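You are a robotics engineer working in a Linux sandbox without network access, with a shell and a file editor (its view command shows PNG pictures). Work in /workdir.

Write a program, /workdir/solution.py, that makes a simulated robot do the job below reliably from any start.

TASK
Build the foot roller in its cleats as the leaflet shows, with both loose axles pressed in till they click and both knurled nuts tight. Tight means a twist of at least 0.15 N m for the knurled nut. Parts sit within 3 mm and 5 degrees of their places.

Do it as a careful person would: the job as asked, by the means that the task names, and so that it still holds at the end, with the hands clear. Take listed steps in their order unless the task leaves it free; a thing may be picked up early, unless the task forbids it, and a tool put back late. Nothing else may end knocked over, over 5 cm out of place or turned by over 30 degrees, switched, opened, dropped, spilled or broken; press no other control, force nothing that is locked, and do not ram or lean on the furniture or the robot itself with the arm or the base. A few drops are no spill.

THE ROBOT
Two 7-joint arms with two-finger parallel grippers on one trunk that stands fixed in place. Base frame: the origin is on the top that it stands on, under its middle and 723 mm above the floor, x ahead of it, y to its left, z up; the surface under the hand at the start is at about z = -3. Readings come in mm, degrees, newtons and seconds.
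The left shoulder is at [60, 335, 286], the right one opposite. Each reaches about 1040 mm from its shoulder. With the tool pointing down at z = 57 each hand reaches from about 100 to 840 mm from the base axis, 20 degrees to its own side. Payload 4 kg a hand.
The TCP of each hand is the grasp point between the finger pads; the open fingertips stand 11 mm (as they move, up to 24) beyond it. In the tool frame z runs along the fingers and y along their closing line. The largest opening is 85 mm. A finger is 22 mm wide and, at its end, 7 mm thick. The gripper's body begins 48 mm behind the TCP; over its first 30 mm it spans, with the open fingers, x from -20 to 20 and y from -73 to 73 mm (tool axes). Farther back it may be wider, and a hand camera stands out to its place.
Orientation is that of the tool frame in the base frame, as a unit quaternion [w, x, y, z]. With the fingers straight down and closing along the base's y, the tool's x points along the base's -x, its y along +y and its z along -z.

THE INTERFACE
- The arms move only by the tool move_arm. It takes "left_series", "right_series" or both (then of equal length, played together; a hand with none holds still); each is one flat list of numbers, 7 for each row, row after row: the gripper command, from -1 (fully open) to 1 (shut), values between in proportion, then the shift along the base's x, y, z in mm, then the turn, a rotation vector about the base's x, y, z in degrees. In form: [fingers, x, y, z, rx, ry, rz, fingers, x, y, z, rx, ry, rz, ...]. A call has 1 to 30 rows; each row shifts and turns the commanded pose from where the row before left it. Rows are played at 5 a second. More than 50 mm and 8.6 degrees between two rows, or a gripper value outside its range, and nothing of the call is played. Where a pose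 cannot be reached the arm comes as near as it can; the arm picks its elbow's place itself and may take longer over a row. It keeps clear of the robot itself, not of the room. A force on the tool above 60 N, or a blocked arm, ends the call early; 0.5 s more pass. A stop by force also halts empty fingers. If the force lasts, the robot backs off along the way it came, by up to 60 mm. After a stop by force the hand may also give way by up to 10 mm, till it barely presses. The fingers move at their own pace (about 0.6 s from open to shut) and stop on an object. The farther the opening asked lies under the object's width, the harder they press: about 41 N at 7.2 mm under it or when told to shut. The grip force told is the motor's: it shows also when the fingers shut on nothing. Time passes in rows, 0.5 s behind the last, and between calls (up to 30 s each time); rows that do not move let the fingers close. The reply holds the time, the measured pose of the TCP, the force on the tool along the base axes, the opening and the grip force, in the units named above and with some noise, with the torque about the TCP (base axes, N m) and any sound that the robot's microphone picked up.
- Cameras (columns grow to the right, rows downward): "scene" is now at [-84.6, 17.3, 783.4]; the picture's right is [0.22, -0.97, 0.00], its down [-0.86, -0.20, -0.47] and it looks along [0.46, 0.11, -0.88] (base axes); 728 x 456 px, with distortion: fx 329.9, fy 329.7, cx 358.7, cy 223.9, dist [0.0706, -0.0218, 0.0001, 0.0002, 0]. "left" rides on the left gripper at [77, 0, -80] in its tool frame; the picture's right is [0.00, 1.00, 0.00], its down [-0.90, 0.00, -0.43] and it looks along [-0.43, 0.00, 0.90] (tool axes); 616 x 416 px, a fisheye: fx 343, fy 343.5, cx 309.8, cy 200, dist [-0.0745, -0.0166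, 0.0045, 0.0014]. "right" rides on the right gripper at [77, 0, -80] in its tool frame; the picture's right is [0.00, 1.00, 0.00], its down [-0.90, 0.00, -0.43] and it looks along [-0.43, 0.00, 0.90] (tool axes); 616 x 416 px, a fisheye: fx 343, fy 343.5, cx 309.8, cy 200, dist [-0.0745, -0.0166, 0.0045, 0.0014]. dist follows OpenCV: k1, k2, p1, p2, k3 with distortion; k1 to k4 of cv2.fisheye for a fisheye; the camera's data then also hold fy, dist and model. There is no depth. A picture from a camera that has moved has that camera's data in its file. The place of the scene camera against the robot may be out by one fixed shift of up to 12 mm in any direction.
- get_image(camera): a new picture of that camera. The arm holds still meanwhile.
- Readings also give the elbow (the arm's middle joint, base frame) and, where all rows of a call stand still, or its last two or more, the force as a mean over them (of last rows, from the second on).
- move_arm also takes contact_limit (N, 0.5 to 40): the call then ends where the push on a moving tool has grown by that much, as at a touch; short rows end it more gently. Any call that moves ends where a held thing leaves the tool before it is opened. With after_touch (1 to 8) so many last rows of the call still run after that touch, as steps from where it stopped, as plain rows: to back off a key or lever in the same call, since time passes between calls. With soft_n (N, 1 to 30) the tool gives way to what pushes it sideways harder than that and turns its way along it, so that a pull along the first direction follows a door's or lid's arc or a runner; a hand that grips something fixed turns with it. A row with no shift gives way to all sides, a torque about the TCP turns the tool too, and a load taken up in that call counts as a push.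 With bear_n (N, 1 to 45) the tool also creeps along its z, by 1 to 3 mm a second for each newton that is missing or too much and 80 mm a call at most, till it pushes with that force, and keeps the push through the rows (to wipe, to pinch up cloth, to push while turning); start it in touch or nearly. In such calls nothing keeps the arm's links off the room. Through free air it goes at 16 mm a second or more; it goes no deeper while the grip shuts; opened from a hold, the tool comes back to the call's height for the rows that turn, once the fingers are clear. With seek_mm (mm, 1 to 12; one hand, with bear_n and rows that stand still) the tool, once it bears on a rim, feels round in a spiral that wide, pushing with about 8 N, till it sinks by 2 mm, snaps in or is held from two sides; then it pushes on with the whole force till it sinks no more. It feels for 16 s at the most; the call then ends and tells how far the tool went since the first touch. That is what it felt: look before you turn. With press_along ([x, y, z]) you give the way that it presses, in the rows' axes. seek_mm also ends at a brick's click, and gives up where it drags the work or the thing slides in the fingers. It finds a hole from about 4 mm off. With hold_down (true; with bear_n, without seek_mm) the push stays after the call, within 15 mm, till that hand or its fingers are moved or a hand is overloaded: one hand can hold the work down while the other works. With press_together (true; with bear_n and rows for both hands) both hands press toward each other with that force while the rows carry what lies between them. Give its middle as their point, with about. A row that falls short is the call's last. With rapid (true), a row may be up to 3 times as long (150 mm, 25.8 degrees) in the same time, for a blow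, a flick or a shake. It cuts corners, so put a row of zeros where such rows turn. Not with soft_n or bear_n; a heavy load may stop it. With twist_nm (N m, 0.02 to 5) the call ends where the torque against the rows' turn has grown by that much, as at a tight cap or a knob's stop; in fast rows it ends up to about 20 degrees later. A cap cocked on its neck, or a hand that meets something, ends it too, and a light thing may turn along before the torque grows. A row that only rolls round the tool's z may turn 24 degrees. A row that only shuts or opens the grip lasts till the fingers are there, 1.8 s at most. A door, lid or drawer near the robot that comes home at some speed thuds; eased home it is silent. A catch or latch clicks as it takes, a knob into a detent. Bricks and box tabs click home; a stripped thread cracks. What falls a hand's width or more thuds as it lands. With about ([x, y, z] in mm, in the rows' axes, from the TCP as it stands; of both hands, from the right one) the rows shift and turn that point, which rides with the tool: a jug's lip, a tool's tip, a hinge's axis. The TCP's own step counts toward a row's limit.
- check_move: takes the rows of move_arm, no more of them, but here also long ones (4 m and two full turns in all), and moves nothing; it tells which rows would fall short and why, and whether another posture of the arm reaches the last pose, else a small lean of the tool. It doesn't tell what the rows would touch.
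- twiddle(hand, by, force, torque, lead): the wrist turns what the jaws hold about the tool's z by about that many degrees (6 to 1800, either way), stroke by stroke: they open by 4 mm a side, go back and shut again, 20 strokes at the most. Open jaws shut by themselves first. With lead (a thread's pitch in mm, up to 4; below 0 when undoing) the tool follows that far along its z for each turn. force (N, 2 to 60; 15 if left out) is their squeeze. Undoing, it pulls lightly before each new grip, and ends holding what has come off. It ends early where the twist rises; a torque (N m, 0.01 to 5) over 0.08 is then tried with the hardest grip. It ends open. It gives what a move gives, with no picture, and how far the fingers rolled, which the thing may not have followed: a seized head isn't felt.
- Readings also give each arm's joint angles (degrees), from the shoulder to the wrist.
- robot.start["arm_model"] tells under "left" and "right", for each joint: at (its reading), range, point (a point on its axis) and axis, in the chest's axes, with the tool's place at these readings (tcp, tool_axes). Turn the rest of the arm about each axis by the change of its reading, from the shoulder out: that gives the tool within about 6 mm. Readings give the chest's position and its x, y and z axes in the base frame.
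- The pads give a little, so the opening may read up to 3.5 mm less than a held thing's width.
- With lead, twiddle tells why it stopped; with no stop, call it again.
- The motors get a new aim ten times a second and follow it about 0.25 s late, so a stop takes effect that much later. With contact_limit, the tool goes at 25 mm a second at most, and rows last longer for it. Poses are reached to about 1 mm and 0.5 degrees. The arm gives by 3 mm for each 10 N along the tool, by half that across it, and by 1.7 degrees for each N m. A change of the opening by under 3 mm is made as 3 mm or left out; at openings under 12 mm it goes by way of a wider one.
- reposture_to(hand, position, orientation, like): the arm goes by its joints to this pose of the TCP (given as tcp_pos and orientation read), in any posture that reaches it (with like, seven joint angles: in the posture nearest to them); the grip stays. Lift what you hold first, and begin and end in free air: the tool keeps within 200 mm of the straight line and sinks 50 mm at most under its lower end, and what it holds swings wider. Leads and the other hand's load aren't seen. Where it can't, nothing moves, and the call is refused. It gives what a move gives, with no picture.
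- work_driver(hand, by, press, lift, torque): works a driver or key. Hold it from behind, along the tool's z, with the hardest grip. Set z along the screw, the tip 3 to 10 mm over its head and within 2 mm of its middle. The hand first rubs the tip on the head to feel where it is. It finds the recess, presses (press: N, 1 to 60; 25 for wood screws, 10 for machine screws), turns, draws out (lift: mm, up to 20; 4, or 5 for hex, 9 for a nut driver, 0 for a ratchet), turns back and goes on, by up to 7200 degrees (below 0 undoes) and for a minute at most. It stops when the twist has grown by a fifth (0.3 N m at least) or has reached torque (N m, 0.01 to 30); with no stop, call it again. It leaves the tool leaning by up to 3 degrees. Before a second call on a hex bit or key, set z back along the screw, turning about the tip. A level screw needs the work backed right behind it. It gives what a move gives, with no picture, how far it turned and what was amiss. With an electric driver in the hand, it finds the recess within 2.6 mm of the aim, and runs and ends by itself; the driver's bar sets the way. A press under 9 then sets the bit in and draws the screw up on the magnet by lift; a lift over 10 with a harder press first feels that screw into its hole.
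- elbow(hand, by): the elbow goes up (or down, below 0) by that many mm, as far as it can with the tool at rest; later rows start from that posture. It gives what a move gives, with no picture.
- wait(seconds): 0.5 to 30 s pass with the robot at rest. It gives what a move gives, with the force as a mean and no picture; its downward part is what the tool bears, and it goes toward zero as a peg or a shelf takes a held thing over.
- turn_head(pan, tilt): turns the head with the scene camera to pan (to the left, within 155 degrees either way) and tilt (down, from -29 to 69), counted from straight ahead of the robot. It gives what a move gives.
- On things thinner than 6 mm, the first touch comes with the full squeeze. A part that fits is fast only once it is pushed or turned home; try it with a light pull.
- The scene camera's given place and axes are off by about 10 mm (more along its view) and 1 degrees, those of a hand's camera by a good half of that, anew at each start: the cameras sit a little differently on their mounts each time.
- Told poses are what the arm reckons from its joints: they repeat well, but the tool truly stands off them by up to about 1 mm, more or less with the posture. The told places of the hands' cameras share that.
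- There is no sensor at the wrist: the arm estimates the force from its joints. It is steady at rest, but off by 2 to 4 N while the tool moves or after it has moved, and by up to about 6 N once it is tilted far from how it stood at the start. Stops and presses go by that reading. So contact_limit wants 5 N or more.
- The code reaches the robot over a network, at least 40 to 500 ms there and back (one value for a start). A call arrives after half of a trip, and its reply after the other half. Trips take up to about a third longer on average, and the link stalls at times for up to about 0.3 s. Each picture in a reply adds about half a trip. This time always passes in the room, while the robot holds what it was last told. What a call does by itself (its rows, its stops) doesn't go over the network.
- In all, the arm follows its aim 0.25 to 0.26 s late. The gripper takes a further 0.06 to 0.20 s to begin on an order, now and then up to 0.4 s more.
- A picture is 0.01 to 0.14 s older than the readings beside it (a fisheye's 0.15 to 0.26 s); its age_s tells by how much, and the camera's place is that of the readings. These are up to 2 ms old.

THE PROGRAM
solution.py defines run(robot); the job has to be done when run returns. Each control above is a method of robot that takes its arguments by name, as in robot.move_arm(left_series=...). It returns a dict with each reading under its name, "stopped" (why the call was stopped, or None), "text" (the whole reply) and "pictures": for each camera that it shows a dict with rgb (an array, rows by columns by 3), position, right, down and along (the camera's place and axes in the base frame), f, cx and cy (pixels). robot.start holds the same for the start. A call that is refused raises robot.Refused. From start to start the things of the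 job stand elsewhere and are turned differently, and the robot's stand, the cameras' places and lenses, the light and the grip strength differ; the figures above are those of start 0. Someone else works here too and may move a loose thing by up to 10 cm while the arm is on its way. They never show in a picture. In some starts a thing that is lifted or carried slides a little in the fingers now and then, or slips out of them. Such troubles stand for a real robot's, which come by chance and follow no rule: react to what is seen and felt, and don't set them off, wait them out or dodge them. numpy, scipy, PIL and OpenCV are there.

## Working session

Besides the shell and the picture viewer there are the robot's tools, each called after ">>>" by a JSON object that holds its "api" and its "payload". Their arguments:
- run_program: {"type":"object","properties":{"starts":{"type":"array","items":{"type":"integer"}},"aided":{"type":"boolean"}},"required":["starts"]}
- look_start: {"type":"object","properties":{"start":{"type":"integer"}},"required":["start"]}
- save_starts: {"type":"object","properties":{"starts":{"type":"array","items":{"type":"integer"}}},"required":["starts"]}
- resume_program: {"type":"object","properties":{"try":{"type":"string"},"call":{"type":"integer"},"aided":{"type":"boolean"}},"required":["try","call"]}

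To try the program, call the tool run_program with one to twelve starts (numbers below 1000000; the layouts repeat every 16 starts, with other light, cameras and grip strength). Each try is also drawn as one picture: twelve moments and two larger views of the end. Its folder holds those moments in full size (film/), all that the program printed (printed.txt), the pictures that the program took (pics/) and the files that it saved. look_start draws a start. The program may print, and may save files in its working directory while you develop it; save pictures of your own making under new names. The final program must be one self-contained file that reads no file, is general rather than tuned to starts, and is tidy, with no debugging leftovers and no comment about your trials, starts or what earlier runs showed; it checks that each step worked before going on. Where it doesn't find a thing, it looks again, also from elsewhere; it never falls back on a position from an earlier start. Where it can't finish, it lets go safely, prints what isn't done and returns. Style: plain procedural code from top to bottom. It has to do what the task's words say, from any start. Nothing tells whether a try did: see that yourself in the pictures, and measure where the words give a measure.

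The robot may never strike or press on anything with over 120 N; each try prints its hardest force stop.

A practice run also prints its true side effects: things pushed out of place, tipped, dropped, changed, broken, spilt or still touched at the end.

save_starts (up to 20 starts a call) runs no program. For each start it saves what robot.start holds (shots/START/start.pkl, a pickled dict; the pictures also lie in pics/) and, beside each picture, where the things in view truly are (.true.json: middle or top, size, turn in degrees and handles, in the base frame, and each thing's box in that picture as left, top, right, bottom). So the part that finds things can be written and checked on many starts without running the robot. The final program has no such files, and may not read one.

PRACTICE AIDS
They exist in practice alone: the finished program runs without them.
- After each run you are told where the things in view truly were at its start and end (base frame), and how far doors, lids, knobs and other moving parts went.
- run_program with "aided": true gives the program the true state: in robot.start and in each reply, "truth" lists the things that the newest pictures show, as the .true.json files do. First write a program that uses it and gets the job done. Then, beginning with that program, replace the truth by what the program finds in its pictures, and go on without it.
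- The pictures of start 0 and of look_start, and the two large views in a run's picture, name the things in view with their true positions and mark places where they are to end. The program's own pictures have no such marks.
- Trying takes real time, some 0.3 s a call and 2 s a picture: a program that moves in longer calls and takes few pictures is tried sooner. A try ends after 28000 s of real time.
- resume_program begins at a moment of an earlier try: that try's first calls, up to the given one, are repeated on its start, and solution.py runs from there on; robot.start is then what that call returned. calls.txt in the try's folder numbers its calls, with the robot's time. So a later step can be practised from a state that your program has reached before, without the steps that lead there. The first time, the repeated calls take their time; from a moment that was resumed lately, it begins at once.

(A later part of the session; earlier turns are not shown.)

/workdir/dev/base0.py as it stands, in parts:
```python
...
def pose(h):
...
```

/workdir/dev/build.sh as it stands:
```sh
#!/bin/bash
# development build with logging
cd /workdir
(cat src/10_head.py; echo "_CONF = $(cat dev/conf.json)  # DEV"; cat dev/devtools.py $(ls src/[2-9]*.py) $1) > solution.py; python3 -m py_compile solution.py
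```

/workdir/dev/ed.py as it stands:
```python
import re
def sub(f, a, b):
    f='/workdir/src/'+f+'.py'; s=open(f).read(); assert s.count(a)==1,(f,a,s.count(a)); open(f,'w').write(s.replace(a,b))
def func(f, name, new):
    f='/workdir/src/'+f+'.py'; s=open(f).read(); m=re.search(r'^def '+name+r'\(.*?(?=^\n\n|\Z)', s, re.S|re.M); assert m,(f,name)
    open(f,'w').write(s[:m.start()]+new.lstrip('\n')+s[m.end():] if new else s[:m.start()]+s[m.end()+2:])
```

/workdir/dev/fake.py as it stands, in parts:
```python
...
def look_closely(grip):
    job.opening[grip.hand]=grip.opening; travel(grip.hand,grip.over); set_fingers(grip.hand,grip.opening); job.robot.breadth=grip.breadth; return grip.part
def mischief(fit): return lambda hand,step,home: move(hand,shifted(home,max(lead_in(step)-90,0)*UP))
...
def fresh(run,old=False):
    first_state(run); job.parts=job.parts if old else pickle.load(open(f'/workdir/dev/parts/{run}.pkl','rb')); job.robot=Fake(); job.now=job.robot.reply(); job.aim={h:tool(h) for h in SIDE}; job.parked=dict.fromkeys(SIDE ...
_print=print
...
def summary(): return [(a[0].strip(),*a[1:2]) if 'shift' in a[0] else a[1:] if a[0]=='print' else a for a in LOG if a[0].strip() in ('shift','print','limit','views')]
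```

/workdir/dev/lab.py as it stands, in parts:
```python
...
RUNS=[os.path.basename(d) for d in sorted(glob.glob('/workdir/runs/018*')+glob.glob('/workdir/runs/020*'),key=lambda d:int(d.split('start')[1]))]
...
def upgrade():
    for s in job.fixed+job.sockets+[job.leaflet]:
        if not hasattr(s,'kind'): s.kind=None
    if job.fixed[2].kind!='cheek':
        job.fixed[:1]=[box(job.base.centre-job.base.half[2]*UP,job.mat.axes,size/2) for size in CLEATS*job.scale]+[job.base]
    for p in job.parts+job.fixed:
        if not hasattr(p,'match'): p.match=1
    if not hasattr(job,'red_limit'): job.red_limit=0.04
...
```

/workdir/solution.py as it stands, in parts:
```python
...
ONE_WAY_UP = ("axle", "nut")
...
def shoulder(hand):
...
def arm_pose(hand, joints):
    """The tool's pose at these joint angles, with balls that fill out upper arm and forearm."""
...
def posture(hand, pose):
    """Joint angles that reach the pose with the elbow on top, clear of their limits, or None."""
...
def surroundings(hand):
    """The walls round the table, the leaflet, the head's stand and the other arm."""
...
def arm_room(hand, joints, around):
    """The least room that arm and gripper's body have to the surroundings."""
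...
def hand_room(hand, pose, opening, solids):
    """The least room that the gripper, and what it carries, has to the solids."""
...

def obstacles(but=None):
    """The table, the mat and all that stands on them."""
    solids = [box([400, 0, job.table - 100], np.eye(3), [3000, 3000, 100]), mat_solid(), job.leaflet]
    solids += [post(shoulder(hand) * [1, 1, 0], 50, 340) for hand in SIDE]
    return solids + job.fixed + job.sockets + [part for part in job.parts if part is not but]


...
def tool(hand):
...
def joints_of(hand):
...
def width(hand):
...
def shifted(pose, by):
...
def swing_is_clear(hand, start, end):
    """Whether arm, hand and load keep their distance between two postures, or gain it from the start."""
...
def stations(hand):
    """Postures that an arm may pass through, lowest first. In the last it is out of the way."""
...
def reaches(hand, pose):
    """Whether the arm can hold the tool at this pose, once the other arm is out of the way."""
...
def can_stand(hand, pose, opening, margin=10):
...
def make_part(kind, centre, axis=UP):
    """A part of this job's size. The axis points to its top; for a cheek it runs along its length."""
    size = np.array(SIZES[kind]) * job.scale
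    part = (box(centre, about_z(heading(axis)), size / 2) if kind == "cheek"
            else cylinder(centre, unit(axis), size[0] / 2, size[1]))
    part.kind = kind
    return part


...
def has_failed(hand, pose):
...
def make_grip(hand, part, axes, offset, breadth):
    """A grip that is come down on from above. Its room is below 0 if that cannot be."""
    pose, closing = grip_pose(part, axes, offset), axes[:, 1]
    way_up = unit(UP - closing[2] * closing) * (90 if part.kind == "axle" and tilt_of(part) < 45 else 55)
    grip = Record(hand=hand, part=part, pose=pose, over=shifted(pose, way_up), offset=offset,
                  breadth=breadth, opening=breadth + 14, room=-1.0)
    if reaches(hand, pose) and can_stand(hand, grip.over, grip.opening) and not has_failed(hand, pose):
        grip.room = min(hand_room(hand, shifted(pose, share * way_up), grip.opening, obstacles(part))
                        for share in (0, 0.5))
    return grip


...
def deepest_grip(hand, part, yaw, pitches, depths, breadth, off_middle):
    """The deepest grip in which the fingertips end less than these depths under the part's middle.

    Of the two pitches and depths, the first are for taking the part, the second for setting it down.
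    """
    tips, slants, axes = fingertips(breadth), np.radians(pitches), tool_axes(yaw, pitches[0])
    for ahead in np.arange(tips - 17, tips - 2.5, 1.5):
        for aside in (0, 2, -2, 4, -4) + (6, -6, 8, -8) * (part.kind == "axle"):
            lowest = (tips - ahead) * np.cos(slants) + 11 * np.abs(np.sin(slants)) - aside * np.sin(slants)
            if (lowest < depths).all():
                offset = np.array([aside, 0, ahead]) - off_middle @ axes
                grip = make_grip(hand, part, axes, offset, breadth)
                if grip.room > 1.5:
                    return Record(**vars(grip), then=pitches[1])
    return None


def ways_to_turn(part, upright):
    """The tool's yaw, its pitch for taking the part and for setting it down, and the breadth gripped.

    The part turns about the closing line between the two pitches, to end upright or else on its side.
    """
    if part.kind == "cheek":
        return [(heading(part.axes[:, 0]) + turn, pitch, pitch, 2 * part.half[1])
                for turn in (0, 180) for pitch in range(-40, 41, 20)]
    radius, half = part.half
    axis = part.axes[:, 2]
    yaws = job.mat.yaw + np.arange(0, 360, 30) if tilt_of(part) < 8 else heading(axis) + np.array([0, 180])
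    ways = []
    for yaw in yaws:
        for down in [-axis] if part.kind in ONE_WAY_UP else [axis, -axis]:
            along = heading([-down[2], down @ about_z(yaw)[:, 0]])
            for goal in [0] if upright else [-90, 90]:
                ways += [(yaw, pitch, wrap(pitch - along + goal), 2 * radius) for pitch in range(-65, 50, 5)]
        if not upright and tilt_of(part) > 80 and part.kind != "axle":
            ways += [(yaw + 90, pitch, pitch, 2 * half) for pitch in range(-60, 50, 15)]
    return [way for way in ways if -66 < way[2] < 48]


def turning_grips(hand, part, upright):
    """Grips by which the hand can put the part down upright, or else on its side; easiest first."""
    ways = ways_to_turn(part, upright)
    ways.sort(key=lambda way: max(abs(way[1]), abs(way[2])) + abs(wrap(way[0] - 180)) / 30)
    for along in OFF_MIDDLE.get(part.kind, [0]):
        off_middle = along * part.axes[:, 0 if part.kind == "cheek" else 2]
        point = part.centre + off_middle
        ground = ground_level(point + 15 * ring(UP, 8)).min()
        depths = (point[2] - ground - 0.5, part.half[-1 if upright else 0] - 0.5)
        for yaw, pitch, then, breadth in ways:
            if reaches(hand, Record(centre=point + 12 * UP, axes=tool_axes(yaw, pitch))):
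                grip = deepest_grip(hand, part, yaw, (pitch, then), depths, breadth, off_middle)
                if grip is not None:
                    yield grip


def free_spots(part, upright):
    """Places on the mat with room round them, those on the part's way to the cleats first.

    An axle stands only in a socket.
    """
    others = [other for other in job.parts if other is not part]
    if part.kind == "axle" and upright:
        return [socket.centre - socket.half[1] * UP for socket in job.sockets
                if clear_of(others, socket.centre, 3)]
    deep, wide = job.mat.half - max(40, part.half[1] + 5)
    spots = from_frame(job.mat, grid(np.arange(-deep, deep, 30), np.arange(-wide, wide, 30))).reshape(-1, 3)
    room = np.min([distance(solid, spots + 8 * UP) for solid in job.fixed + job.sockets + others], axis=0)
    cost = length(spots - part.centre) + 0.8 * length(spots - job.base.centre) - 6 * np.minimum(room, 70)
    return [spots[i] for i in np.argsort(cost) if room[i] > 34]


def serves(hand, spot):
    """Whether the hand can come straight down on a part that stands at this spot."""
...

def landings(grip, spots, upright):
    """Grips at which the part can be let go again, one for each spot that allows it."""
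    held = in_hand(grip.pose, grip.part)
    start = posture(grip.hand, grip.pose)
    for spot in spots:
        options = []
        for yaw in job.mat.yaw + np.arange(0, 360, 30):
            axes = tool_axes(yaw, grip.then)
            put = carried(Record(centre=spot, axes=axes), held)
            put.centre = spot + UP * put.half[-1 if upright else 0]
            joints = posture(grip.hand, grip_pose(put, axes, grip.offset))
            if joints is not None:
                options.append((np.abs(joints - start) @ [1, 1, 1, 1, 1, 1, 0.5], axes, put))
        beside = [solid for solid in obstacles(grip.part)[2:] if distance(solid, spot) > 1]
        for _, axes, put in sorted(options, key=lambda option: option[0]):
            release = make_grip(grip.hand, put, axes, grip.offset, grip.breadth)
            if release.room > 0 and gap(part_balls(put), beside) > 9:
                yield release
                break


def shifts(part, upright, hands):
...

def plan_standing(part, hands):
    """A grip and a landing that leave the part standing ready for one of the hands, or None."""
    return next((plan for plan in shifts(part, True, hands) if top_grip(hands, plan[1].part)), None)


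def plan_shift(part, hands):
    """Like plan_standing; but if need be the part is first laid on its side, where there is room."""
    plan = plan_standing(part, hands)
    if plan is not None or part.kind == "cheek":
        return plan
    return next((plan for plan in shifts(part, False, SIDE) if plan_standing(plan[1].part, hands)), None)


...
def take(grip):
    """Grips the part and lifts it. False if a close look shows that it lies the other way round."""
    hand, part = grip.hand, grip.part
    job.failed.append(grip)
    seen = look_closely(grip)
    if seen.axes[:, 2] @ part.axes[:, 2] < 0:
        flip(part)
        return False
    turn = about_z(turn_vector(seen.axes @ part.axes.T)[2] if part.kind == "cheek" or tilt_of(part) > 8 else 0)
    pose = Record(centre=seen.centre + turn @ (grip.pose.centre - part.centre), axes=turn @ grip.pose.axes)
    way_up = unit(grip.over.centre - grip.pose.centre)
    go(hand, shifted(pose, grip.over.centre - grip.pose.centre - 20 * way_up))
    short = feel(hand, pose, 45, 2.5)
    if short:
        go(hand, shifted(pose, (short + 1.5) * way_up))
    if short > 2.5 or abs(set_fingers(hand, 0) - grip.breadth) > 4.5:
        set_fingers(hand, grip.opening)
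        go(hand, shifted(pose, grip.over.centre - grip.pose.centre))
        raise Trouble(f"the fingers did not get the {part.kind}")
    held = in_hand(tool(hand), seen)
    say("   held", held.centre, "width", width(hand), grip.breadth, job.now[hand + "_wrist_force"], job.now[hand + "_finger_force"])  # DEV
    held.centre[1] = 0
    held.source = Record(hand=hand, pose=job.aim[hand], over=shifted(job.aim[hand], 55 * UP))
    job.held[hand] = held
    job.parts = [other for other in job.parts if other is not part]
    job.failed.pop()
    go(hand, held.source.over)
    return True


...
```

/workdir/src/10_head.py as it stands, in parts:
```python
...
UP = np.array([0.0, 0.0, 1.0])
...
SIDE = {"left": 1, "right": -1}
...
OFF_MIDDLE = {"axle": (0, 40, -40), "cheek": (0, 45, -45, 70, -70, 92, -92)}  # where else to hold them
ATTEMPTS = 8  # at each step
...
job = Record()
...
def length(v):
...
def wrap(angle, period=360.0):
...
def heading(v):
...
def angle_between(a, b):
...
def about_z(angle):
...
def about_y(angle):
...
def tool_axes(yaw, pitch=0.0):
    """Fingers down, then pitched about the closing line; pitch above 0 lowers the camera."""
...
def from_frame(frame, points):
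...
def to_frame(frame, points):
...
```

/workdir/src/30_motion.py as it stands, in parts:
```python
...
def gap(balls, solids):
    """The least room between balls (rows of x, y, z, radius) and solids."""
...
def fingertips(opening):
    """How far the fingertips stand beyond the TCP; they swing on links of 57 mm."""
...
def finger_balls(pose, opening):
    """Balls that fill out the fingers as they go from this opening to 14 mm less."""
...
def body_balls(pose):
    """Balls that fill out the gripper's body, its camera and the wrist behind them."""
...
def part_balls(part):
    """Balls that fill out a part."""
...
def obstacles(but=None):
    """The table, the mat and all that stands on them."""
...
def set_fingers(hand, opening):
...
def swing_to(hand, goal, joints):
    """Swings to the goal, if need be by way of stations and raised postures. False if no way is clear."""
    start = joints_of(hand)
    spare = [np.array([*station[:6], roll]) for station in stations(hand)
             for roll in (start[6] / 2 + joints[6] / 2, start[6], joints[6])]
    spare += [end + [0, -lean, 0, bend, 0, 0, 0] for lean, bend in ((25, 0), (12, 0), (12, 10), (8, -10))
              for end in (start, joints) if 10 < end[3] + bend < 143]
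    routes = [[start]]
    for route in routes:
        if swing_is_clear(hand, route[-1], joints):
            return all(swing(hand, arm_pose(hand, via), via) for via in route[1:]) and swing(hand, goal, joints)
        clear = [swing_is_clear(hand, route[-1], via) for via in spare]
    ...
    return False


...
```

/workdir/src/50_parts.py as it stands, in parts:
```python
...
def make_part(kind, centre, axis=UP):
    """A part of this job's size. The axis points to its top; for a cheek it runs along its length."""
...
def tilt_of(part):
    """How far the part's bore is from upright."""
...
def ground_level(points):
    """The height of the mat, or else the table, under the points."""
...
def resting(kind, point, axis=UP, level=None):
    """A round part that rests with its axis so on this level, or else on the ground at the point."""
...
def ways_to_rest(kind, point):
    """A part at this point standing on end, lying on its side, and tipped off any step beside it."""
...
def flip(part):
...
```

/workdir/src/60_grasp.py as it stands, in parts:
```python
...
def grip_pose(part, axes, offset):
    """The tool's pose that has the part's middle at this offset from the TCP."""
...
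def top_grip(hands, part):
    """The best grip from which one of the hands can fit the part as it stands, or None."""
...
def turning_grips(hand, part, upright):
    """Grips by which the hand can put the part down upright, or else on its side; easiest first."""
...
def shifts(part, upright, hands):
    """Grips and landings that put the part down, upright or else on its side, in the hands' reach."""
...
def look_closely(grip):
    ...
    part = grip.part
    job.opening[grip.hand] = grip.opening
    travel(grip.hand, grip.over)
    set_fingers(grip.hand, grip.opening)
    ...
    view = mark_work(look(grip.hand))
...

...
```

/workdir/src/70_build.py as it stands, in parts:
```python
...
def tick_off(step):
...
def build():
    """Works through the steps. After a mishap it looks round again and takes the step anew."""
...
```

```bash
cd /workdir && cat > dev/t_mc.py <<'E'
# t_mc.py seed kind where count : random poses through the planner
exec(open('/workdir/dev/fake.py').read())
rng=np.random.default_rng(int(sys.argv[1])); ATTEMPTS=2
for spec in sys.argv[2:]:
  kind,where,N=spec.split(':'); C=Counter(); n=0; T=0
  while n<int(N):
    run=rng.choice(RUNS); fresh(run)
    k=rng.choice([i for i,s in enumerate(job.steps) if s.kind==kind])
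    for s in job.steps[:k]:
        tick_off(s); job.parts.pop(min((i for i,p in enumerate(job.parts) if p.kind==s.kind),key=lambda i:length(job.parts[i].centre-job.base.centre)))
    del job.steps[1:]; p=job.parts.pop(rng.choice([i for i,p in enumerate(job.parts) if p.kind==kind]))
    for q in job.parts:
        if q.kind==kind: q.kind='x'
    for _ in range(200):
        if where=='frame': c=from_frame(job.base,[rng.uniform(-140,140)*(0.5 if kind=='cheek' else 1),rng.uniform(-1,1)*(95 if kind in OFF_MIDDLE else 65),0])
        elif where=='moved': c=p.centre+rng.uniform(40,100)*about_z(rng.uniform(0,360))[:,0]
        else: c=p.centre+rng.uniform()*(job.base.centre-p.centre)+rng.normal(0,25,3)
        if kind=='cheek': q=make_part(kind,[*c[:2],job.base.centre[2]],about_z(job.mat.yaw+rng.normal(0,5))[:,0])
        else:
            W=ways_to_rest(kind,c); W=W[1:7] if kind=='axle' else W; q=W[0] if rng.uniform()<0.35 and kind!='axle' else W[rng.integers(len(W))]
            if tilt_of(q)>85: q.axes=about_z(rng.uniform(0,360))@q.axes
            elif rng.uniform()<0.4: flip(q)
        q.centre[2]+=0.01
        if gap(part_balls(q),obstacles())>-0.1 and gap(part_balls(q),obstacles()[2:])>0.7 and (kind!='cheek' or ground_level(c)>job.table): break
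    else: continue
    job.parts.append(q); n+=1; t=time.time(); build(); T=max(T,time.time()-t); S=summary()
    C['fail' if job.steps else sum(a[0]=='shift' for a in S)]+=1
    if job.steps or any('Mishap' in a[0] for a in S):
        O=obstacles(q)[2:]; g=[gap(part_balls(q),[o]) for o in O]; i=int(np.argmin(g)); m=to_frame(job.mat,q.centre)
        _print('  FAIL' if job.steps else '  ok',run[9:],q.centre[:2].round(),'base',to_frame(job.base,q.centre)[:2].round(),'off mat',(np.abs(m[:2])-job.mat.half).max().round(),'t',round(angle_between(q.axes[:,2],UP)),'y',round(heading(q.axes[:,0 if kind=='cheek' else 2])-job.mat.yaw),'near',['leaf','post','post'][i] if i<3 else O[i].kind,round(g[i]),{a[0][8:22] for a in S if 'Mishap' in a[0]},flush=True)
  _print(spec,dict(C),round(T),flush=True)
E
export OMP_NUM_THREADS=1 OPENBLAS_NUM_THREADS=1; time (timeout 570 python3 dev/t_mc.py 0 cheek:frame:16 nut:frame:24 grooved:frame:24 > /tmp/s0 2>&1 & timeout 570 python3 dev/t_mc.py 1 fluted:moved:40 nut:moved:40 axle:path:20 > /tmp/s1 2>&1; wait); cat /tmp/s0 /tmp/s1 | sed 's/\.\]/]/g; s/\. / /g; s/  */ /g' | cut -c1-200
```

```text
 FAIL 14 [296 -73] base [-32 -87] off mat -95.0 t 0 y 1 near None 29 {'no cheek is to'}
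 FAIL 11 [303 368] base [44 78] off mat -142.0 t 0 y 7 near None 11 {'no cheek is to'}
 FAIL 16 [337 260] base [ 6 83] off mat -130.0 t 0 y -3 near None 23 {'no cheek is to'}
 FAIL 12 [248 208] base [-70 68] off mat -51.0 t 0 y -1 near None 12 {'no cheek is to'}
 FAIL 9 [381 8] base [ 53 -84] off mat -133.0 t 0 y -6 near None 16 {'no cheek is to'}
 FAIL 6 [314 109] base [-38 -85] off mat -82.0 t 0 y -2 near None 30 {'no cheek is to'}
 FAIL 16 [294 107] base [-19 -75] off mat -105.0 t 0 y 0 near None 19 {'no cheek is to'}
 FAIL 4 [391 206] base [69 85] off mat -108.0 t 0 y 5 near None 23 {'no cheek is to'}
 FAIL 14 [389 -65] base [ 60 -73] off mat -128.0 t 0 y 6 near None 14 {'no cheek is to'}
 FAIL 13 [363 344] base [60 89] off mat -125.0 t 0 y -1 near None 32 {'no cheek is to'}
 FAIL 2 [401 146] base [67 87] off mat -122.0 t 0 y 1 near None 27 {'no cheek is to'}
 FAIL 4 [357 37] base [ 60 -87] off mat -117.0 t 0 y 3 near None 33 {'no cheek is to'}
 FAIL 8 [361 -75] base [ 16 -90] off mat -137.0 t 0 y -3 near None 31 {'no cheek is to'}
cheek:frame:16 {'fail': 13, 1: 3} 7
 ok 1 [396 22] base [124 -49] off mat -66.0 t 180 y 91 near None 16 {'the left hand '}
 FAIL 12 [288 193] base [-29 53] off mat -92.0 t 154 y -90 near None 8 {'no nut is to b'}
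 FAIL 10 [342 10] base [ 7 -53] off mat -133.0 t 90 y 56 near None 6 {'the left hand '}
 FAIL 8 [462 44] base [134 12] off mat -44.0 t 180 y 81 near None 10 {'no nut is to b'}
 FAIL 13 [428 210] base [116 -48] off mat -68.0 t 180 y 87 near cheek 16 {'no nut is to b'}
 FAIL 12 [414 91] base [ 99 -47] off mat -80.0 t 90 y 116 near cheek 12 {'no nut is to b'}
 FAIL 2 [405 14] base [ 93 -42] off mat -96.0 t 90 y 105 near None 5 {'no nut is to b'}
nut:frame:24 {1: 10, 3: 1, 2: 7, 'fail': 6} 29
grooved:frame:24 {2: 6, 1: 10, 0: 8} 11
 FAIL 6 [508 655] base [ 73 484] off mat 133.0 t 180 y 99 near x 165 {'the left hand '}
fluted:moved:40 {0: 14, 1: 23, 2: 2, 'fail': 1} 27
 FAIL 4 [ 562 -259] base [ 305 -350] off mat 128.0 t 0 y 8 near leaf 73 {'the right hand'}
 FAIL 14 [ 627 -302] base [ 313 -295] off mat 124.0 t 180 y 94 near leaf 15 {'no nut is to b'}
nut:moved:40 {1: 17, 0: 11, 2: 10, 'fail': 2} 13
 ok 15 [390 -64] base [ 82 -219] off mat -97.0 t 90 y -108 near None 37 {'the left hand '}
axle:path:20 {1: 19, 2: 1} 14
real	6m30.218s
user	12m45.936s
sys	0m0.189s
```

```bash
cd /workdir && cat >> dev/fake.py <<'E'
def stage(run,k):
    fresh([r for r in RUNS if r.endswith('start%d'%run)][0])
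    for s in job.steps[:k]:
        tick_off(s); job.parts.pop(min((i for i,p in enumerate(job.parts) if p.kind==s.kind),key=lambda i:length(job.parts[i].centre-job.base.centre)))
    del job.steps[1:]; job.parts=[p for p in job.parts if p.kind!=job.steps[0].kind]
def sg(g): return g.hand[0],round(wrap(heading(g.pose.axes[:,0])+180-job.mat.yaw)),round(angle_between(g.pose.axes[:,0],UP)-90),round(getattr(g,'then',0)),g.offset.round().tolist(),round(float(g.room),1)
E
cat > dev/x1.py <<'E'
exec(open('/workdir/dev/fake.py').read())
stage(16,16); q=make_part('cheek',from_frame(job.base,[6,83,0]),job.base.axes[:,0]); job.parts.append(q)
for h in SIDE: _print([sg(g) for g in turning_grips(h,q,True)])
for g,r in shifts(q,True,list(SIDE)): _print(sg(g),to_frame(job.base,r.part.centre),top_grip(list(SIDE),r.part) is not None)
for pitch in (0,20,40,-20,-40):
  for al in (92,-92):
    axes=tool_axes(job.mat.yaw+180,pitch); pose=grip_pose(q,axes,np.array([0,0,fingertips(47)-4])-al*q.axes[:,0]@axes)
    B=np.vstack([finger_balls(pose,61),body_balls(pose)]); O=obstacles(q); G=[gap(B,[o]) for o in O]; _print(pitch,al,[(i,O[i].kind,round(G[i],1)) for i in np.argsort(G)[:3].tolist()])
for run,x,y,t,yaw in ((8,134,12,180,0),(13,116,-48,180,0),(12,99,-47,90,116),(2,93,-42,90,105)):
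    stage(run,18); q=resting('nut',from_frame(job.base,[x,y,0]),about_z(yaw+job.mat.yaw)@about_y(t)[:,2]); job.parts.append(q)
    for up in (True,False): _print(run,up,[[sg(g) for g in islice(turning_grips(h,q,up),3)] for h in SIDE],len(list(shifts(q,up,list(SIDE)))))
E
python3 dev/x1.py | sed 's/np.float64//g'
```

```text
[('l', -180, 20, 20, [-84.0, -0.0, 49.0], 1.7)]
[]
('l', -180, 20, 20, [-84.0, -0.0, 49.0], 1.7) [  6.31 120.49   0.  ] False
('l', -180, 20, 20, [-84.0, -0.0, 49.0], 1.7) [ 36.31 120.49   0.  ] False
('l', -180, 20, 20, [-84.0, -0.0, 49.0], 1.7) [ 66.31 120.49   0.  ] False
0 92 [(24, 'grooved', (-3.3)), (22, 'grooved', (-0.5)), (1, None, (3.2))]
0 -92 [(25, 'grooved', (-7.9)), (23, 'grooved', (-5.0)), (8, None, (3.1))]
20 92 [(1, None, (0.5)), (0, None, (13.9)), (7, 'cheek', (16.5))]
20 -92 [(25, 'grooved', (-5.0)), (23, 'grooved', (-4.9)), (1, None, (0.5))]
40 92 [(2, None, (-16.2)), (1, None, (-1.7)), (0, None, (11.7))]
40 -92 [(17, 'fluted', (-7.0)), (15, 'fluted', (-5.7)), (1, None, (-1.7))]
-20 92 [(24, 'grooved', (-8.0)), (22, 'grooved', (-5.2)), (1, None, (0.5))]
-20 -92 [(1, None, (0.5)), (3, None, (2.1)), (23, 'grooved', (6.9))]
-40 92 [(16, 'fluted', (-5.4)), (14, 'fluted', (-4.4)), (22, 'grooved', (-1.8))]
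-40 -92 [(3, None, (-60.6)), (1, None, (-1.7)), (0, None, (11.7))]
8 True [[], []] 0
8 False [[], []] 0
13 True [[], []] 0
13 False [[('l', 120, 45, -45, [2.0, 0.0, 20.0], 2.6), ('l', -120, -45, 45, [-2.0, 0.0, 20.0], 2.6), ('l', 90, 45, -45, [2.0, 0.0, 20.0], 2.6)], [('r', 120, 45, -45, [2.0, 0.0, 20.0], 2.6), ('r', -120, -45, 45, [-2.0, 0.0, 20.0], 2.6), ('r', 90, 45, -45, [2.0, 0.0, 20.0], 2.6)]] 24
12 True [[], []] 0
12 False [[('l', 116, 20, 20, [0.0, 0.0, 17.0], 2.5), ('l', 116, 25, 25, [4.0, 0.0, 16.0], 2.3), ('l', 116, 30, 30, [4.0, 0.0, 16.0], 2.2)], [('r', 116, 20, 20, [0.0, 0.0, 17.0], 2.5), ('r', 116, 25, 25, [4.0, 0.0, 16.0], 2.3), ('r', 116, 30, 30, [4.0, 0.0, 16.0], 2.2)]] 24
2 True [[], []] 0
2 False [[('l', 105, 25, 25, [0.0, 0.0, 17.0], 2.7), ('l', 105, 30, 30, [0.0, 0.0, 17.0], 2.2), ('l', 105, 35, 35, [2.0, 0.0, 16.0], 1.6)], [('r', 105, 25, 25, [0.0, 0.0, 17.0], 2.7), ('r', 105, 30, 30, [0.0, 0.0, 17.0], 2.2), ('r', 105, 35, 35, [2.0, 0.0, 16.0], 1.6)]] 24
```

```bash
cd /workdir && cat > /tmp/e.py <<'E'
exec(open('/workdir/dev/ed.py').read())
sub('50_parts','''    part.kind = kind
''','''    part.kind, part.identity = kind, object()
''')
sub('30_motion','''def obstacles(but=None):
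    """The table, the mat and all that stands on them."""''','''def others_than(part):
    return [other for other in job.parts if other.identity is not part.identity]


def obstacles(but=None):
    """The table, the mat and all that stands on them."""''')
sub('30_motion','[part for part in job.parts if part is not but]','(job.parts if but is None else others_than(but))')
sub('60_grasp','''    others = [other for other in job.parts if other is not part]''','''    others = others_than(part)''')
sub('60_grasp','''    job.parts = [other for other in job.parts if other is not part]''','''    job.parts = others_than(part)''')
sub('60_grasp','''    if reaches(hand, pose) and can_stand(hand, grip.over, grip.opening) and not has_failed(hand, pose):
        grip.room = min(hand_room(hand, shifted(pose, share * way_up), grip.opening, obstacles(part))
                        for share in (0, 0.5))''','''    if reaches(hand, pose) and reaches(hand, grip.over) and not has_failed(hand, pose):
        solids = obstacles(part)
        grip.room = min(hand_room(hand, shifted(pose, share * way_up), grip.opening, solids) - margin
                        for share, margin in ((0, 0), (0.5, 0), (1, 9)))''')
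func('60_grasp','ways_to_turn','''
def ways_to_turn(part, lie):
    """The tool's yaw, its pitch for taking the part and for setting it down, and the breadth gripped.

    Between the two pitches the part turns about the closing line, till its top is at the angle
    lie from upright: 0, 90 or 180.
    """
    if part.kind == "cheek":
        return [(heading(part.axes[:, 0]) + turn, pitch, pitch, 2 * part.half[1])
                for turn in (0, 180) for pitch in range(-40, 41, 10)]
    radius, half = part.half
    axis = part.axes[:, 2]
    yaws = job.mat.yaw + np.arange(0, 360, 30) if tilt_of(part) < 8 else heading(axis) + np.array([0, 180])
    ways = []
    for yaw in yaws:
        for down in [-axis] if part.kind in ONE_WAY_UP else [axis, -axis]:
            along = heading([-down[2], down @ about_z(yaw)[:, 0]])
            for goal in {wrap(lie), wrap(-lie)}:
                ways += [(yaw, pitch, wrap(pitch - along + goal), 2 * radius) for pitch in range(-65, 50, 5)]
        if lie == 90 and tilt_of(part) > 80 and part.kind != "axle":
            ways += [(yaw + 90, pitch, pitch, 2 * half) for pitch in range(-60, 50, 15)]
    return [way for way in ways if -66 < way[2] < 48]
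''')
sub('60_grasp','''def turning_grips(hand, part, upright):
    """Grips by which the hand can put the part down upright, or else on its side; easiest first."""
    ways = ways_to_turn(part, upright)''','''def turning_grips(hand, part, lie):
    """Grips by which the hand can put the part down with this lie, easiest first."""
    ways = ways_to_turn(part, lie)''')
sub('60_grasp','part.half[-1 if upright else 0] - 0.5','part.half[0 if lie == 90 else -1] - 0.5')
sub('60_grasp','(6, -6, 8, -8) * (part.kind == "axle")','(6, -6, 8, -8) * (part.kind in OFF_MIDDLE)')
sub('60_grasp','def free_spots(part, upright):','def free_spots(part, lie):')
sub('60_grasp','if part.kind == "axle" and upright:\n        return [socket','if part.kind == "axle" and lie == 0:\n        return [socket')
sub('60_grasp','''def landings(grip, spots, upright):
    """Grips at which the part can be let go again, one for each spot that allows it."""''','''def landings(grip, spots, lie):
    """Grips at which the part can be let go again on these spots, those with the least swing first."""''')
sub('60_grasp','put.half[-1 if upright else 0]','put.half[0 if lie == 90 else -1]')
sub('60_grasp','''                yield release
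                break
''','''                yield release
                if lie != 90 and put.kind != "cheek":
                    break
''')
func('60_grasp','shifts','''
def shifts(part, lie, hands):
    """Grips and landings that put the part down with this lie, within reach of one of the hands."""
    spots = free_spots(part, lie)
    for hand in sorted(SIDE, key=lambda hand: length(part.centre - shoulder(hand))):
        shared = list(islice((spot for spot in spots if serves(hand, spot)
                              and any(serves(taker, spot) for taker in hands)), 40))
        for grip in islice(turning_grips(hand, part, lie), 4):
            for release in islice(landings(grip, shared, lie), 15 if lie == 90 else 6):
                yield grip, release
''')
func('60_grasp','plan_standing','')
func('60_grasp','plan_shift','''
def plan_shift(part, hands, below=270):
    """A grip and a landing that leave the part standing ready for one of the hands, or None.

    If need be the part first goes on its side, or a nut on its head, where it can be turned further.
    """
    for lie in range(0, min(below, {"cheek": 90, "nut": 270}.get(part.kind, 180)), 90):
        for grip, release in shifts(part, lie, SIDE if lie else hands):
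            if plan_shift(release.part, hands, lie) if lie else top_grip(hands, release.part):
                return grip, release
    return None
''')
E
python3 /tmp/e.py; dev/build.sh; python3 dev/names.py solution.py
sed -i "s/        if not hasattr(p,'match'): p.match=1/        if not hasattr(p,'identity'): p.identity=object()/" dev/lab.py; sed -i "s/; job.robot=Fake()/; upgrade(); job.robot=Fake()/" dev/fake.py
cat >> dev/fake.py <<'E'
_travel=travel
def travel(hand,goal):
    q0=joints_of(hand); p0=tool(hand)
    try: return _travel(hand,goal)
    except Trouble:
        _print('   STUCK',hand,'held',job.held[hand] is not None)
        for q in (joints_of(hand),posture(hand,goal)):
            p=arm_pose(hand,q); O=obstacles()+surroundings(hand); G=[hand_room(hand,p,width(hand),[o]) for o in O]; i=int(np.argmin(G))
            _print('     ',p.centre.round(),q.round(),'room',round(arm_room(hand,q,surroundings(hand))),round(G[i],1),i,O[i].kind,'w',round(width(hand)),[swing_is_clear(hand,s,q) for s in stations(hand)])
        raise
E
export OMP_NUM_THREADS=1 OPENBLAS_NUM_THREADS=1; time (timeout 570 python3 dev/t_mc.py 0 cheek:frame:16 nut:frame:24 grooved:frame:14 > /tmp/s0 2>&1 & timeout 570 python3 dev/t_mc.py 1 fluted:moved:40 nut:moved:40 axle:path:20 > /tmp/s1 2>&1; wait); cat /tmp/s0 /tmp/s1 | sed 's/\.\]/]/g; s/\. / /g; s/  */ /g' | cut -c1-200
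```

```text
unused: ['json', 'os', 'run']
long lines: []
 STUCK left held False
 [536 222 736] [13 -3 0 55 0 70 0] room 186 141.7 33 None w 85 [True, True, True, True]
 [412 219 91] [ 15 32 0 109 -4 48 -15] room 78 3.4 24 grooved w 85 [False, False, False, False]
 ok 12 [315 214] base [-2 74] off mat -119.0 t 0 y 4 near None 15 {'the left hand '}
 STUCK left held False
 [518 161 736] [20 -3 0 55 0 70 0] room 202 158.2 33 None w 85 [True, True, True, True]
 [397 206 84] [15 45 0 93 -6 72 -8] room 56 2.4 24 grooved w 85 [False, False, False, False]
 ok 4 [391 206] base [69 85] off mat -108.0 t 0 y 5 near None 23 {'the left hand '}
 STUCK right held False
 [ 516 -155 736] [21 -3 0 55 0 70 0] room 203 204.8 33 None w 85 [True, True, True, True]
 [403 -70 84] [ 41 30 0 116 13 26 -46] room 155 3.6 24 grooved w 85 [False, False, False, False]
 STUCK right held False
 [ 516 -155 736] [21 -3 0 55 0 70 43] room 203 193.4 33 None w 85 [True, True, True, True]
 [403 -70 84] [ 41 30 0 116 13 26 134] room 186 3.5 24 grooved w 85 [False, False, False, False]
 FAIL 8 [361 -75] base [ 16 -90] off mat -137.0 t 0 y -3 near None 31 {'the right hand'}
cheek:frame:16 {1: 13, 2: 2, 'fail': 1} 13
 STUCK left held False
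 [536 223 736] [13 -3 0 55 0 70 0] room 154 109.9 33 None w 85 [True, True, True, True]
 [389 10 95] [ 67 53 0 83 36 77 -145] room 120 4.0 22 grooved w 85 [False, False, False, False]
 STUCK right held False
 [ 539 -234 736] [11 -3 0 55 0 70 36] room 165 91.7 33 None w 85 [True, True, True, True]
 [401 -34 98] [38 50 0 75 -4 80 -8] room 44 2.8 26 cheek w 85 [False, False, False, False]
 FAIL 1 [396 22] base [124 -49] off mat -66.0 t 180 y 91 near None 16 {'the right hand', 'the left hand '}
 STUCK left held False
 [502 124 736] [25 -3 0 55 0 70 0] room 205 230.2 33 None w 85 [True, True, True, True]
 [334 3 96] [ 70 39 0 103 34 56 -136] room 109 1.6 26 cheek w 85 [False, False, False, False]
 STUCK left held False
 [502 124 736] [25 -3 0 55 0 70 41] room 205 219.1 33 None w 85 [True, True, True, True]
 [332 1 91] [77 48 0 98 42 68 32] room 75 6.8 17 fluted w 85 [False, False, False, False]
 FAIL 10 [342 10] base [ 7 -53] off mat -133.0 t 90 y 56 near None 6 {'the left hand '}
nut:frame:24 {1: 10, 'fail': 2, 3: 3, 2: 9} 50
grooved:frame:14 {2: 4, 1: 5, 0: 5} 10
 STUCK left held False
 [517 159 736] [21 -3 0 55 0 70 0] room 203 202.1 33 None w 85 [True, True, True, True]
 [508 655 85] [-36 46 0 81 0 54 45] room 15 -4.9 32 None w 85 [False, False, False, False]
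 STUCK left held False
 [517 159 736] [21 -3 0 55 0 70 56] room 203 189.7 33 None w 85 [True, True, True, True]
 [508 655 85] [-36 46 0 81 0 54 75] room 16 0.0 32 None w 85 [False, False, False, False]
 FAIL 6 [508 655] base [ 73 484] off mat 133.0 t 180 y 99 near x 165 {'the left hand '}
fluted:moved:40 {0: 14, 1: 23, 2: 2, 'fail': 1} 27
 STUCK right held False
 [ 547 -298 736] [ 4 -3 0 55 0 70 0] room 100 63.8 33 None w 85 [True, True, True, True]
 [ 562 -259 76] [ 8 41 0 92 -0 47 -91] room 10 5.1 33 None w 85 [False, False, False, False]
 STUCK right held False
 [ 547 -298 736] [ 4 -3 0 55 0 70 -7] room 100 66.5 33 None w 85 [True, True, True, True]
 [ 562 -259 76] [ 8 41 0 92 -0 47 -121] room 24 5.1 33 None w 85 [False, False, False, False]
 FAIL 4 [ 562 -259] base [ 305 -350] off mat 128.0 t 0 y 8 near leaf 73 {'the right hand'}
nut:moved:40 {1: 17, 0: 11, 2: 11, 'fail': 1} 13
 STUCK left held False
 [508 135 736] [24 -3 0 55 0 70 0] room 204 203.3 33 None w 85 [True, True, True, True]
 [384 -75 83] [ 72 69 0 54 37 98 -142] room 60 -2.7 12 x w 85 [False, False, False, False]
 ok 15 [390 -64] base [ 82 -219] off mat -97.0 t 90 y -108 near None 37 {'the left hand '}
axle:path:20 {1: 19, 2: 1} 14
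real	7m3.023s
user	13m20.592s
sys	0m0.191s
```

```bash
cd /workdir && cat > /tmp/e.py <<'E'
exec(open('/workdir/dev/ed.py').read())
sub('60_grasp','''    job.opening[grip.hand] = grip.opening
    travel(grip.hand, grip.over)''','''    if width(grip.hand) > grip.opening + 3:
        set_fingers(grip.hand, grip.opening)
    travel(grip.hand, grip.over)''')
E
python3 /tmp/e.py; dev/build.sh
export OMP_NUM_THREADS=1 OPENBLAS_NUM_THREADS=1; time (timeout 570 python3 dev/t_mc.py 2 cheek:frame:10 cheek:moved:10 nut:frame:20 fluted:frame:20 > /tmp/s0 2>&1 & timeout 570 python3 dev/t_mc.py 3 grooved:moved:30 nut:moved:30 axle:frame:15 > /tmp/s1 2>&1; wait); cat /tmp/s0 /tmp/s1 | sed 's/\.\]/]/g; s/\. / /g; s/  */ /g' | cut -c1-200
```

```text
 FAIL 15 [381 225] base [16 63] off mat -138.0 t 0 y -5 near None 3 {'no cheek is to'}
 STUCK left held False
 [536 222 736] [13 -3 0 55 0 70 0] room 186 141.7 33 None w 85 [True, True, True, True]
 [388 222 91] [ 10 50 0 88 -10 82 -10] room 44 3.2 24 grooved w 85 [False, False, False, False]
 STUCK left held False
 [536 222 736] [13 -3 0 55 0 70 54] room 200 129.4 33 None w 85 [True, True, True, True]
 [406 224 92] [ 14 31 0 111 -5 47 -16] room 84 3.7 24 grooved w 85 [False, False, False, False]
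 FAIL 12 [311 215] base [-6 76] off mat -115.0 t 0 y 6 near None 14 {'the left hand '}
 STUCK left held False
 [547 305 736] [ 3 -3 0 55 0 70 0] room 143 101.0 33 None w 85 [True, True, True, True]
 [408 108 85] [ 24 41 0 94 -12 62 -26] room 61 2.5 24 grooved w 85 [False, False, False, False]
 STUCK left held False
 [547 305 736] [ 3 -3 0 55 0 70 12] room 143 96.6 33 None w 85 [True, True, True, True]
 [408 108 85] [ 24 41 0 94 -12 62 154] room 104 2.4 24 grooved w 85 [False, False, False, False]
 FAIL 8 [319 93] base [ 1 83] off mat -122.0 t 0 y 0 near None 28 {'the left hand '}
 STUCK right held False
 [ 543 -259 736] [ 8 -3 0 55 0 70 0] room 121 77.1 33 None w 85 [True, True, True, True]
 [351 -22 92] [ 33 46 0 87 -19 72 -28] room 55 3.2 24 grooved w 85 [False, False, False, False]
 STUCK right held False
 [ 543 -259 736] [ 8 -3 0 55 0 70 35] room 139 66.9 33 None w 85 [True, True, True, True]
 [351 -22 92] [ 33 46 0 87 -19 72 152] room 99 3.1 24 grooved w 85 [False, False, False, False]
 FAIL 7 [280 -16] base [ 8 -87] off mat -131.0 t 0 y -1 near None 30 {'the right hand'}
cheek:frame:10 {1: 5, 'fail': 4, 0: 1} 19
cheek:moved:10 {1: 6, 0: 4} 8
 STUCK left held False
 [547 300 736] [ 4 -3 0 55 0 70 0] room 138 93.5 33 None w 85 [True, True, True, True]
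 [339 224 89] [ 63 38 0 133 59 49 11] room 67 4.6 26 cheek w 85 [False, False, False, False]
 ok 11 [348 235] base [ 69 -60] off mat -118.0 t 90 y -138 near None 12 {'the left hand '}
 STUCK left held False
 [530 199 736] [16 -3 0 55 0 70 0] room 201 185.7 33 None w 85 [True, True, True, True]
 [471 103 99] [30 52 0 70 2 83 3] room 41 1.0 26 cheek w 85 [False, False, False, False]
 ok 14 [447 64] base [110 59] off mat -78.0 t 180 y 94 near cheek 23 {'the left hand '}
 STUCK left held False
 [529 195 736] [16 -3 0 55 0 70 0] room 199 154.8 33 None w 85 [True, True, True, True]
 [288 159 85] [ -2 40 0 125 -45 55 -15] room 174 12.4 16 fluted w 85 [False, False, False, False]
 ok 3 [281 148] base [-37 51] off mat -85.0 t 180 y 94 near None 6 {'the left hand '}
nut:frame:20 {0: 1, 2: 9, 1: 6, 3: 4} 49
fluted:frame:20 {1: 10, 0: 8, 2: 2} 12
 STUCK right held True
 [ 321 -271 400] [ 20 11 0 83 7 111 17] room 196 195.0 4 None w 35 [True, True, True, True]
 [361 -64 83] [ -2 57 0 141 75 -69 20] room 162 40.3 27 x w 35 [False, False, False, False]
 STUCK right held True
 [ 321 -271 400] [ 20 11 0 83 7 111 17] room 196 195.0 4 None w 35 [True, True, True, True]
 [386 -98 83] [ -9 56 0 136 84 -66 13] room 137 42.9 23 None w 35 [False, False, False, False]
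 FAIL 2 [ 317 -274] base [ 52 -341] off mat -136.0 t 90 y -135 near x 19 {'the right hand'}
grooved:moved:30 {0: 14, 1: 13, 2: 2, 'fail': 1} 32
 STUCK right held False
 [ 531 -203 736] [15 -3 0 55 0 70 0] room 95 161.4 31 None w 85 [True, True, True, True]
 [ 662 -104 76] [ -3 65 0 67 -59 71 128] room 14 -6.4 33 None w 85 [False, False, False, False]
 STUCK right held False
 [ 531 -203 736] [15 -3 0 55 0 70 -5] room 95 161.4 31 None w 85 [True, True, True, True]
 [ 662 -104 76] [ -3 65 0 67 -59 71 128] room 14 -6.4 33 None w 85 [False, False, False, False]
 FAIL 5 [662 -89] base [ 315 -285] off mat 139.0 t 0 y -3 near leaf 8 {'the right hand'}
nut:moved:30 {1: 8, 0: 12, 2: 9, 'fail': 1} 27
 STUCK left held False
 [508 135 736] [24 -3 0 55 0 70 0] room 204 203.3 33 None w 85 [True, True, True, True]
 [440 95 86] [ 55 37 0 118 63 40 42] room 145 -2.0 9 None w 85 [False, False, False, False]
 ok 15 [480 116] base [134 -25] off mat -44.0 t 90 y -141 near None 13 {'the left hand '}
 FAIL 12 [185 169] base [-132 27] off mat 11.0 t 90 y 94 near fluted 11 {'no axle is to '}
 FAIL 8 [277 -39] base [-62 -41] off mat -59.0 t 90 y -187 near None 2 {'no axle is to '}
axle:frame:15 {2: 10, 1: 3, 'fail': 2} 21
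real	6m39.917s
user	11m50.695s
sys	0m0.186s
```

```bash
cd /workdir && cat > /tmp/e.py <<'E'
exec(open('/workdir/dev/ed.py').read())
sub('30_motion','''    spare += [end + [0, -lean, 0, bend, 0, 0, 0] for lean, bend in ((25, 0), (12, 0), (12, 10), (8, -10))
              for end in (start, joints) if 10 < end[3] + bend < 143]''','''    spare += [end + [0, -lean, 0, bend, 0, 0, 0] for end in (start, joints)
              for lean, bend in ((25, 0), (50, -30), (12, 0), (12, 10), (8, -10))
              if 10 < end[3] + bend < 143 and end[1] - lean > -20]''')
s=open('/workdir/dev/fake.py').read()
s=s.replace("    job.opening[grip.hand]=grip.opening; travel","    if width(grip.hand)>grip.opening+3: set_fingers(grip.hand,grip.opening)\n    travel")
open('/workdir/dev/fake.py','w').write(s)
E
python3 /tmp/e.py; dev/build.sh
export OMP_NUM_THREADS=1 OPENBLAS_NUM_THREADS=1; (timeout 1500 python3 dev/t_mc.py 2 cheek:frame:10 cheek:moved:10 nut:frame:20 fluted:path:30 nut:path:30 > /tmp/s0 2>&1 & timeout 1500 python3 dev/t_mc.py 3 grooved:moved:30 nut:moved:30 axle:frame:15 axle:moved:15 > /tmp/s1 2>&1 &) ; python3 - <<'E'
s=open('/workdir/dev/build.sh').read()
open('/workdir/dev/final.sh','w').write('''#!/bin/bash
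# the clean build
cd /workdir
cat src/[1-9]*.py | grep -v "# DEV$" > ${1:-solution.py}; python3 -m py_compile ${1:-solution.py}; python3 dev/names.py ${1:-solution.py}; wc -l ${1:-solution.py}
''')
E
chmod +x dev/final.sh; dev/final.sh /tmp/final.py; sed -n '/^def take/,/^def holds/p' src/60_grasp.py
```

```text
unused: ['run']
long lines: []
1763 /tmp/final.py
def take(grip):
    """Grips the part and lifts it. False if a close look shows that it lies the other way round."""
    hand, part = grip.hand, grip.part
    job.failed.append(grip)
    seen = look_closely(grip)
    if seen.axes[:, 2] @ part.axes[:, 2] < 0:
        flip(part)
        return False
    turn = about_z(turn_vector(seen.axes @ part.axes.T)[2] if part.kind == "cheek" or tilt_of(part) > 8 else 0)
    pose = Record(centre=seen.centre + turn @ (grip.pose.centre - part.centre), axes=turn @ grip.pose.axes)
    way_up = unit(grip.over.centre - grip.pose.centre)
    go(hand, shifted(pose, grip.over.centre - grip.pose.centre - 20 * way_up))
    short = feel(hand, pose, 45, 2.5)
    if short:
        go(hand, shifted(pose, (short + 1.5) * way_up))
    if short > 2.5 or abs(set_fingers(hand, 0) - grip.breadth) > 4.5:
        set_fingers(hand, grip.opening)
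        go(hand, shifted(pose, grip.over.centre - grip.pose.centre))
        raise Trouble(f"the fingers did not get the {part.kind}")
    held = in_hand(tool(hand), seen)
    say("   held", held.centre, "width", width(hand), grip.breadth, job.now[hand + "_wrist_force"], job.now[hand + "_finger_force"])  # DEV
    held.centre[1] = 0
    held.source = Record(hand=hand, pose=job.aim[hand], over=shifted(job.aim[hand], 55 * UP))
    job.held[hand] = held
    job.parts = others_than(part)
    job.failed.pop()
    go(hand, held.source.over)
    return True


def holds(hand):
```

```bash
sleep 420; cd /workdir; cat /tmp/s0 /tmp/s1 | sed 's/\.\]/]/g; s/\. / /g; s/  */ /g' | cut -c1-200; pgrep -f t_mc | wc -l
```

```text
 FAIL 15 [381 225] base [16 63] off mat -138.0 t 0 y -5 near None 3 {'no cheek is to'}
cheek:frame:10 {1: 8, 'fail': 1, 0: 1} 13
cheek:moved:10 {1: 6, 0: 4} 8
nut:frame:20 {0: 1, 2: 10, 1: 7, 3: 2} 34
fluted:path:30 {0: 12, 1: 17, 2: 1} 5
 STUCK right held True
 [ 321 -271 400] [ 20 11 0 83 7 111 17] room 196 195.0 4 None w 35 [True, True, True, True]
 [361 -64 83] [ -2 57 0 141 75 -69 20] room 162 40.3 27 x w 35 [False, False, False, False]
 STUCK right held True
 [ 321 -271 400] [ 20 11 0 83 7 111 17] room 196 195.0 4 None w 35 [True, True, True, True]
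 [386 -98 83] [ -9 56 0 136 84 -66 13] room 137 42.9 23 None w 35 [False, False, False, False]
 FAIL 2 [ 317 -274] base [ 52 -341] off mat -136.0 t 90 y -135 near x 19 {'the right hand'}
grooved:moved:30 {0: 14, 1: 13, 2: 2, 'fail': 1} 32
 STUCK right held False
 [ 531 -203 736] [15 -3 0 55 -0 70 0] room 95 161.4 31 None w 38 [True, True, True, True]
 [ 662 -104 76] [ -3 65 0 67 -59 71 128] room 14 -3.1 33 None w 38 [False, False, False, False]
 STUCK right held False
 [ 531 -203 736] [15 -3 0 55 -0 70 -5] room 95 161.4 31 None w 38 [True, True, True, True]
 [ 662 -104 76] [ -3 65 0 67 -59 71 128] room 14 -3.1 33 None w 38 [False, False, False, False]
 FAIL 5 [662 -89] base [ 315 -285] off mat 139.0 t 0 y -3 near leaf 8 {'the right hand'}
nut:moved:30 {1: 8, 0: 12, 2: 9, 'fail': 1} 34
 FAIL 12 [185 169] base [-132 27] off mat 11.0 t 90 y 94 near fluted 11 {'no axle is to '}
 FAIL 8 [277 -39] base [-62 -41] off mat -59.0 t 90 y -187 near None 2 {'no axle is to '}
axle:frame:15 {2: 9, 1: 4, 'fail': 2} 10
axle:moved:15 {1: 10, 2: 5} 7
2
```

```bash
cd /workdir && cat > dev/x1.py <<'E'
exec(open('/workdir/dev/fake.py').read())
stage(2,10); h='right'; job.now[h+'_grip_width']=35
e=np.array([-2,57,0,141,75,-69,20.])
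for d in ([0,-50,0,-30,0,0,0],[0,-25,0,0,0,0,0]):
    for s in np.linspace(0,1,6):
        q=e+s*np.array(d); p=arm_pose(h,q); _print(q,p.centre.round(),round(arm_room(h,q,surroundings(h))),round(hand_room(h,p,35,obstacles())))
E
python3 dev/x1.py
```

```text
[ -2.  57.   0. 141.  75. -69.  20.] [362. -61.  87.] 163 62
[ -2.  47.   0. 135.  75. -69.  20.] [437. -64. 145.] 126 90
[ -2.  37.   0. 129.  75. -69.  20.] [498. -66. 227.] 112 111
[ -2.  27.   0. 123.  75. -69.  20.] [538. -67. 330.] 126 126
[ -2.  17.   0. 117.  75. -69.  20.] [550. -68. 447.] 123 189
[ -2.   7.   0. 111.  75. -69.  20.] [531. -67. 570.] 138 283
[ -2.  57.   0. 141.  75. -69.  20.] [362. -61.  87.] 163 62
[ -2.  52.   0. 141.  75. -69.  20.] [378. -62. 114.] 162 81
[ -2.  47.   0. 141.  75. -69.  20.] [392. -62. 141.] 164 87
[ -2.  42.   0. 141.  75. -69.  20.] [404. -63. 170.] 168 87
[ -2.  37.   0. 141.  75. -69.  20.] [412. -63. 200.] 174 93
[ -2.  32.   0. 141.  75. -69.  20.] [419. -63. 230.] 175 107
```

```bash
cd /workdir && cat > dev/x1.py <<'E'
exec(open('/workdir/dev/fake.py').read())
stage(2,10); h='right'; job.now[h+'_grip_width']=35
e=np.array([-2,57,0,141,75,-69,20.]); s0=np.array([20,11,0,83,7,111,17.])
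for d in ([0,-50,0,-30,0,0,0],[0,-25,0,0,0,0,0]):
    v=e+d; _print(swing_is_clear(h,s0,v),swing_is_clear(h,v,e))
    for s in np.linspace(0,1,7):
        q=s0+s*(v-s0); p=arm_pose(h,q); _print(q.round(),p.centre.round(),round(arm_room(h,q,surroundings(h))),round(hand_room(h,p,35,obstacles()+surroundings(h))))
E
python3 dev/x1.py
```

```text
False True
[ 20.  11.   0.  83.   7. 111.  17.] [ 319. -273.  399.] 192 194
[16. 10.  0. 88. 18. 81. 18.] [ 465. -311.  362.] 127 127
[13. 10.  0. 92. 30. 51. 18.] [ 598. -331.  390.] 51 27
[ 9.  9.  0. 97. 41. 21. 18.] [ 686. -304.  455.] 14 -56
[  5.   8.   0. 102.  52.  -9.  19.] [ 707. -231.  518.] 8 -63
[  2.   8.   0. 106.  64. -39.  20.] [ 653. -138.  556.] 55 9
[ -2.   7.   0. 111.  75. -69.  20.] [531. -67. 570.] 138 138
False True
[ 20.  11.   0.  83.   7. 111.  17.] [ 319. -273.  399.] 192 194
[16. 14.  0. 93. 18. 81. 18.] [ 439. -319.  309.] 132 132
[ 13.  18.   0. 102.  30.  51.  18.] [ 539. -344.  249.] 81 76
[  9.  22.   0. 112.  41.  21.  18.] [ 599. -318.  201.] 53 27
[  5.  25.   0. 122.  52.  -9.  19.] [ 597. -241.  165.] 37 -19
[  2.  28.   0. 131.  64. -39.  20.] [ 528. -142.  165.] 89 38
[ -2.  32.   0. 141.  75. -69.  20.] [419. -63. 230.] 175 107
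```

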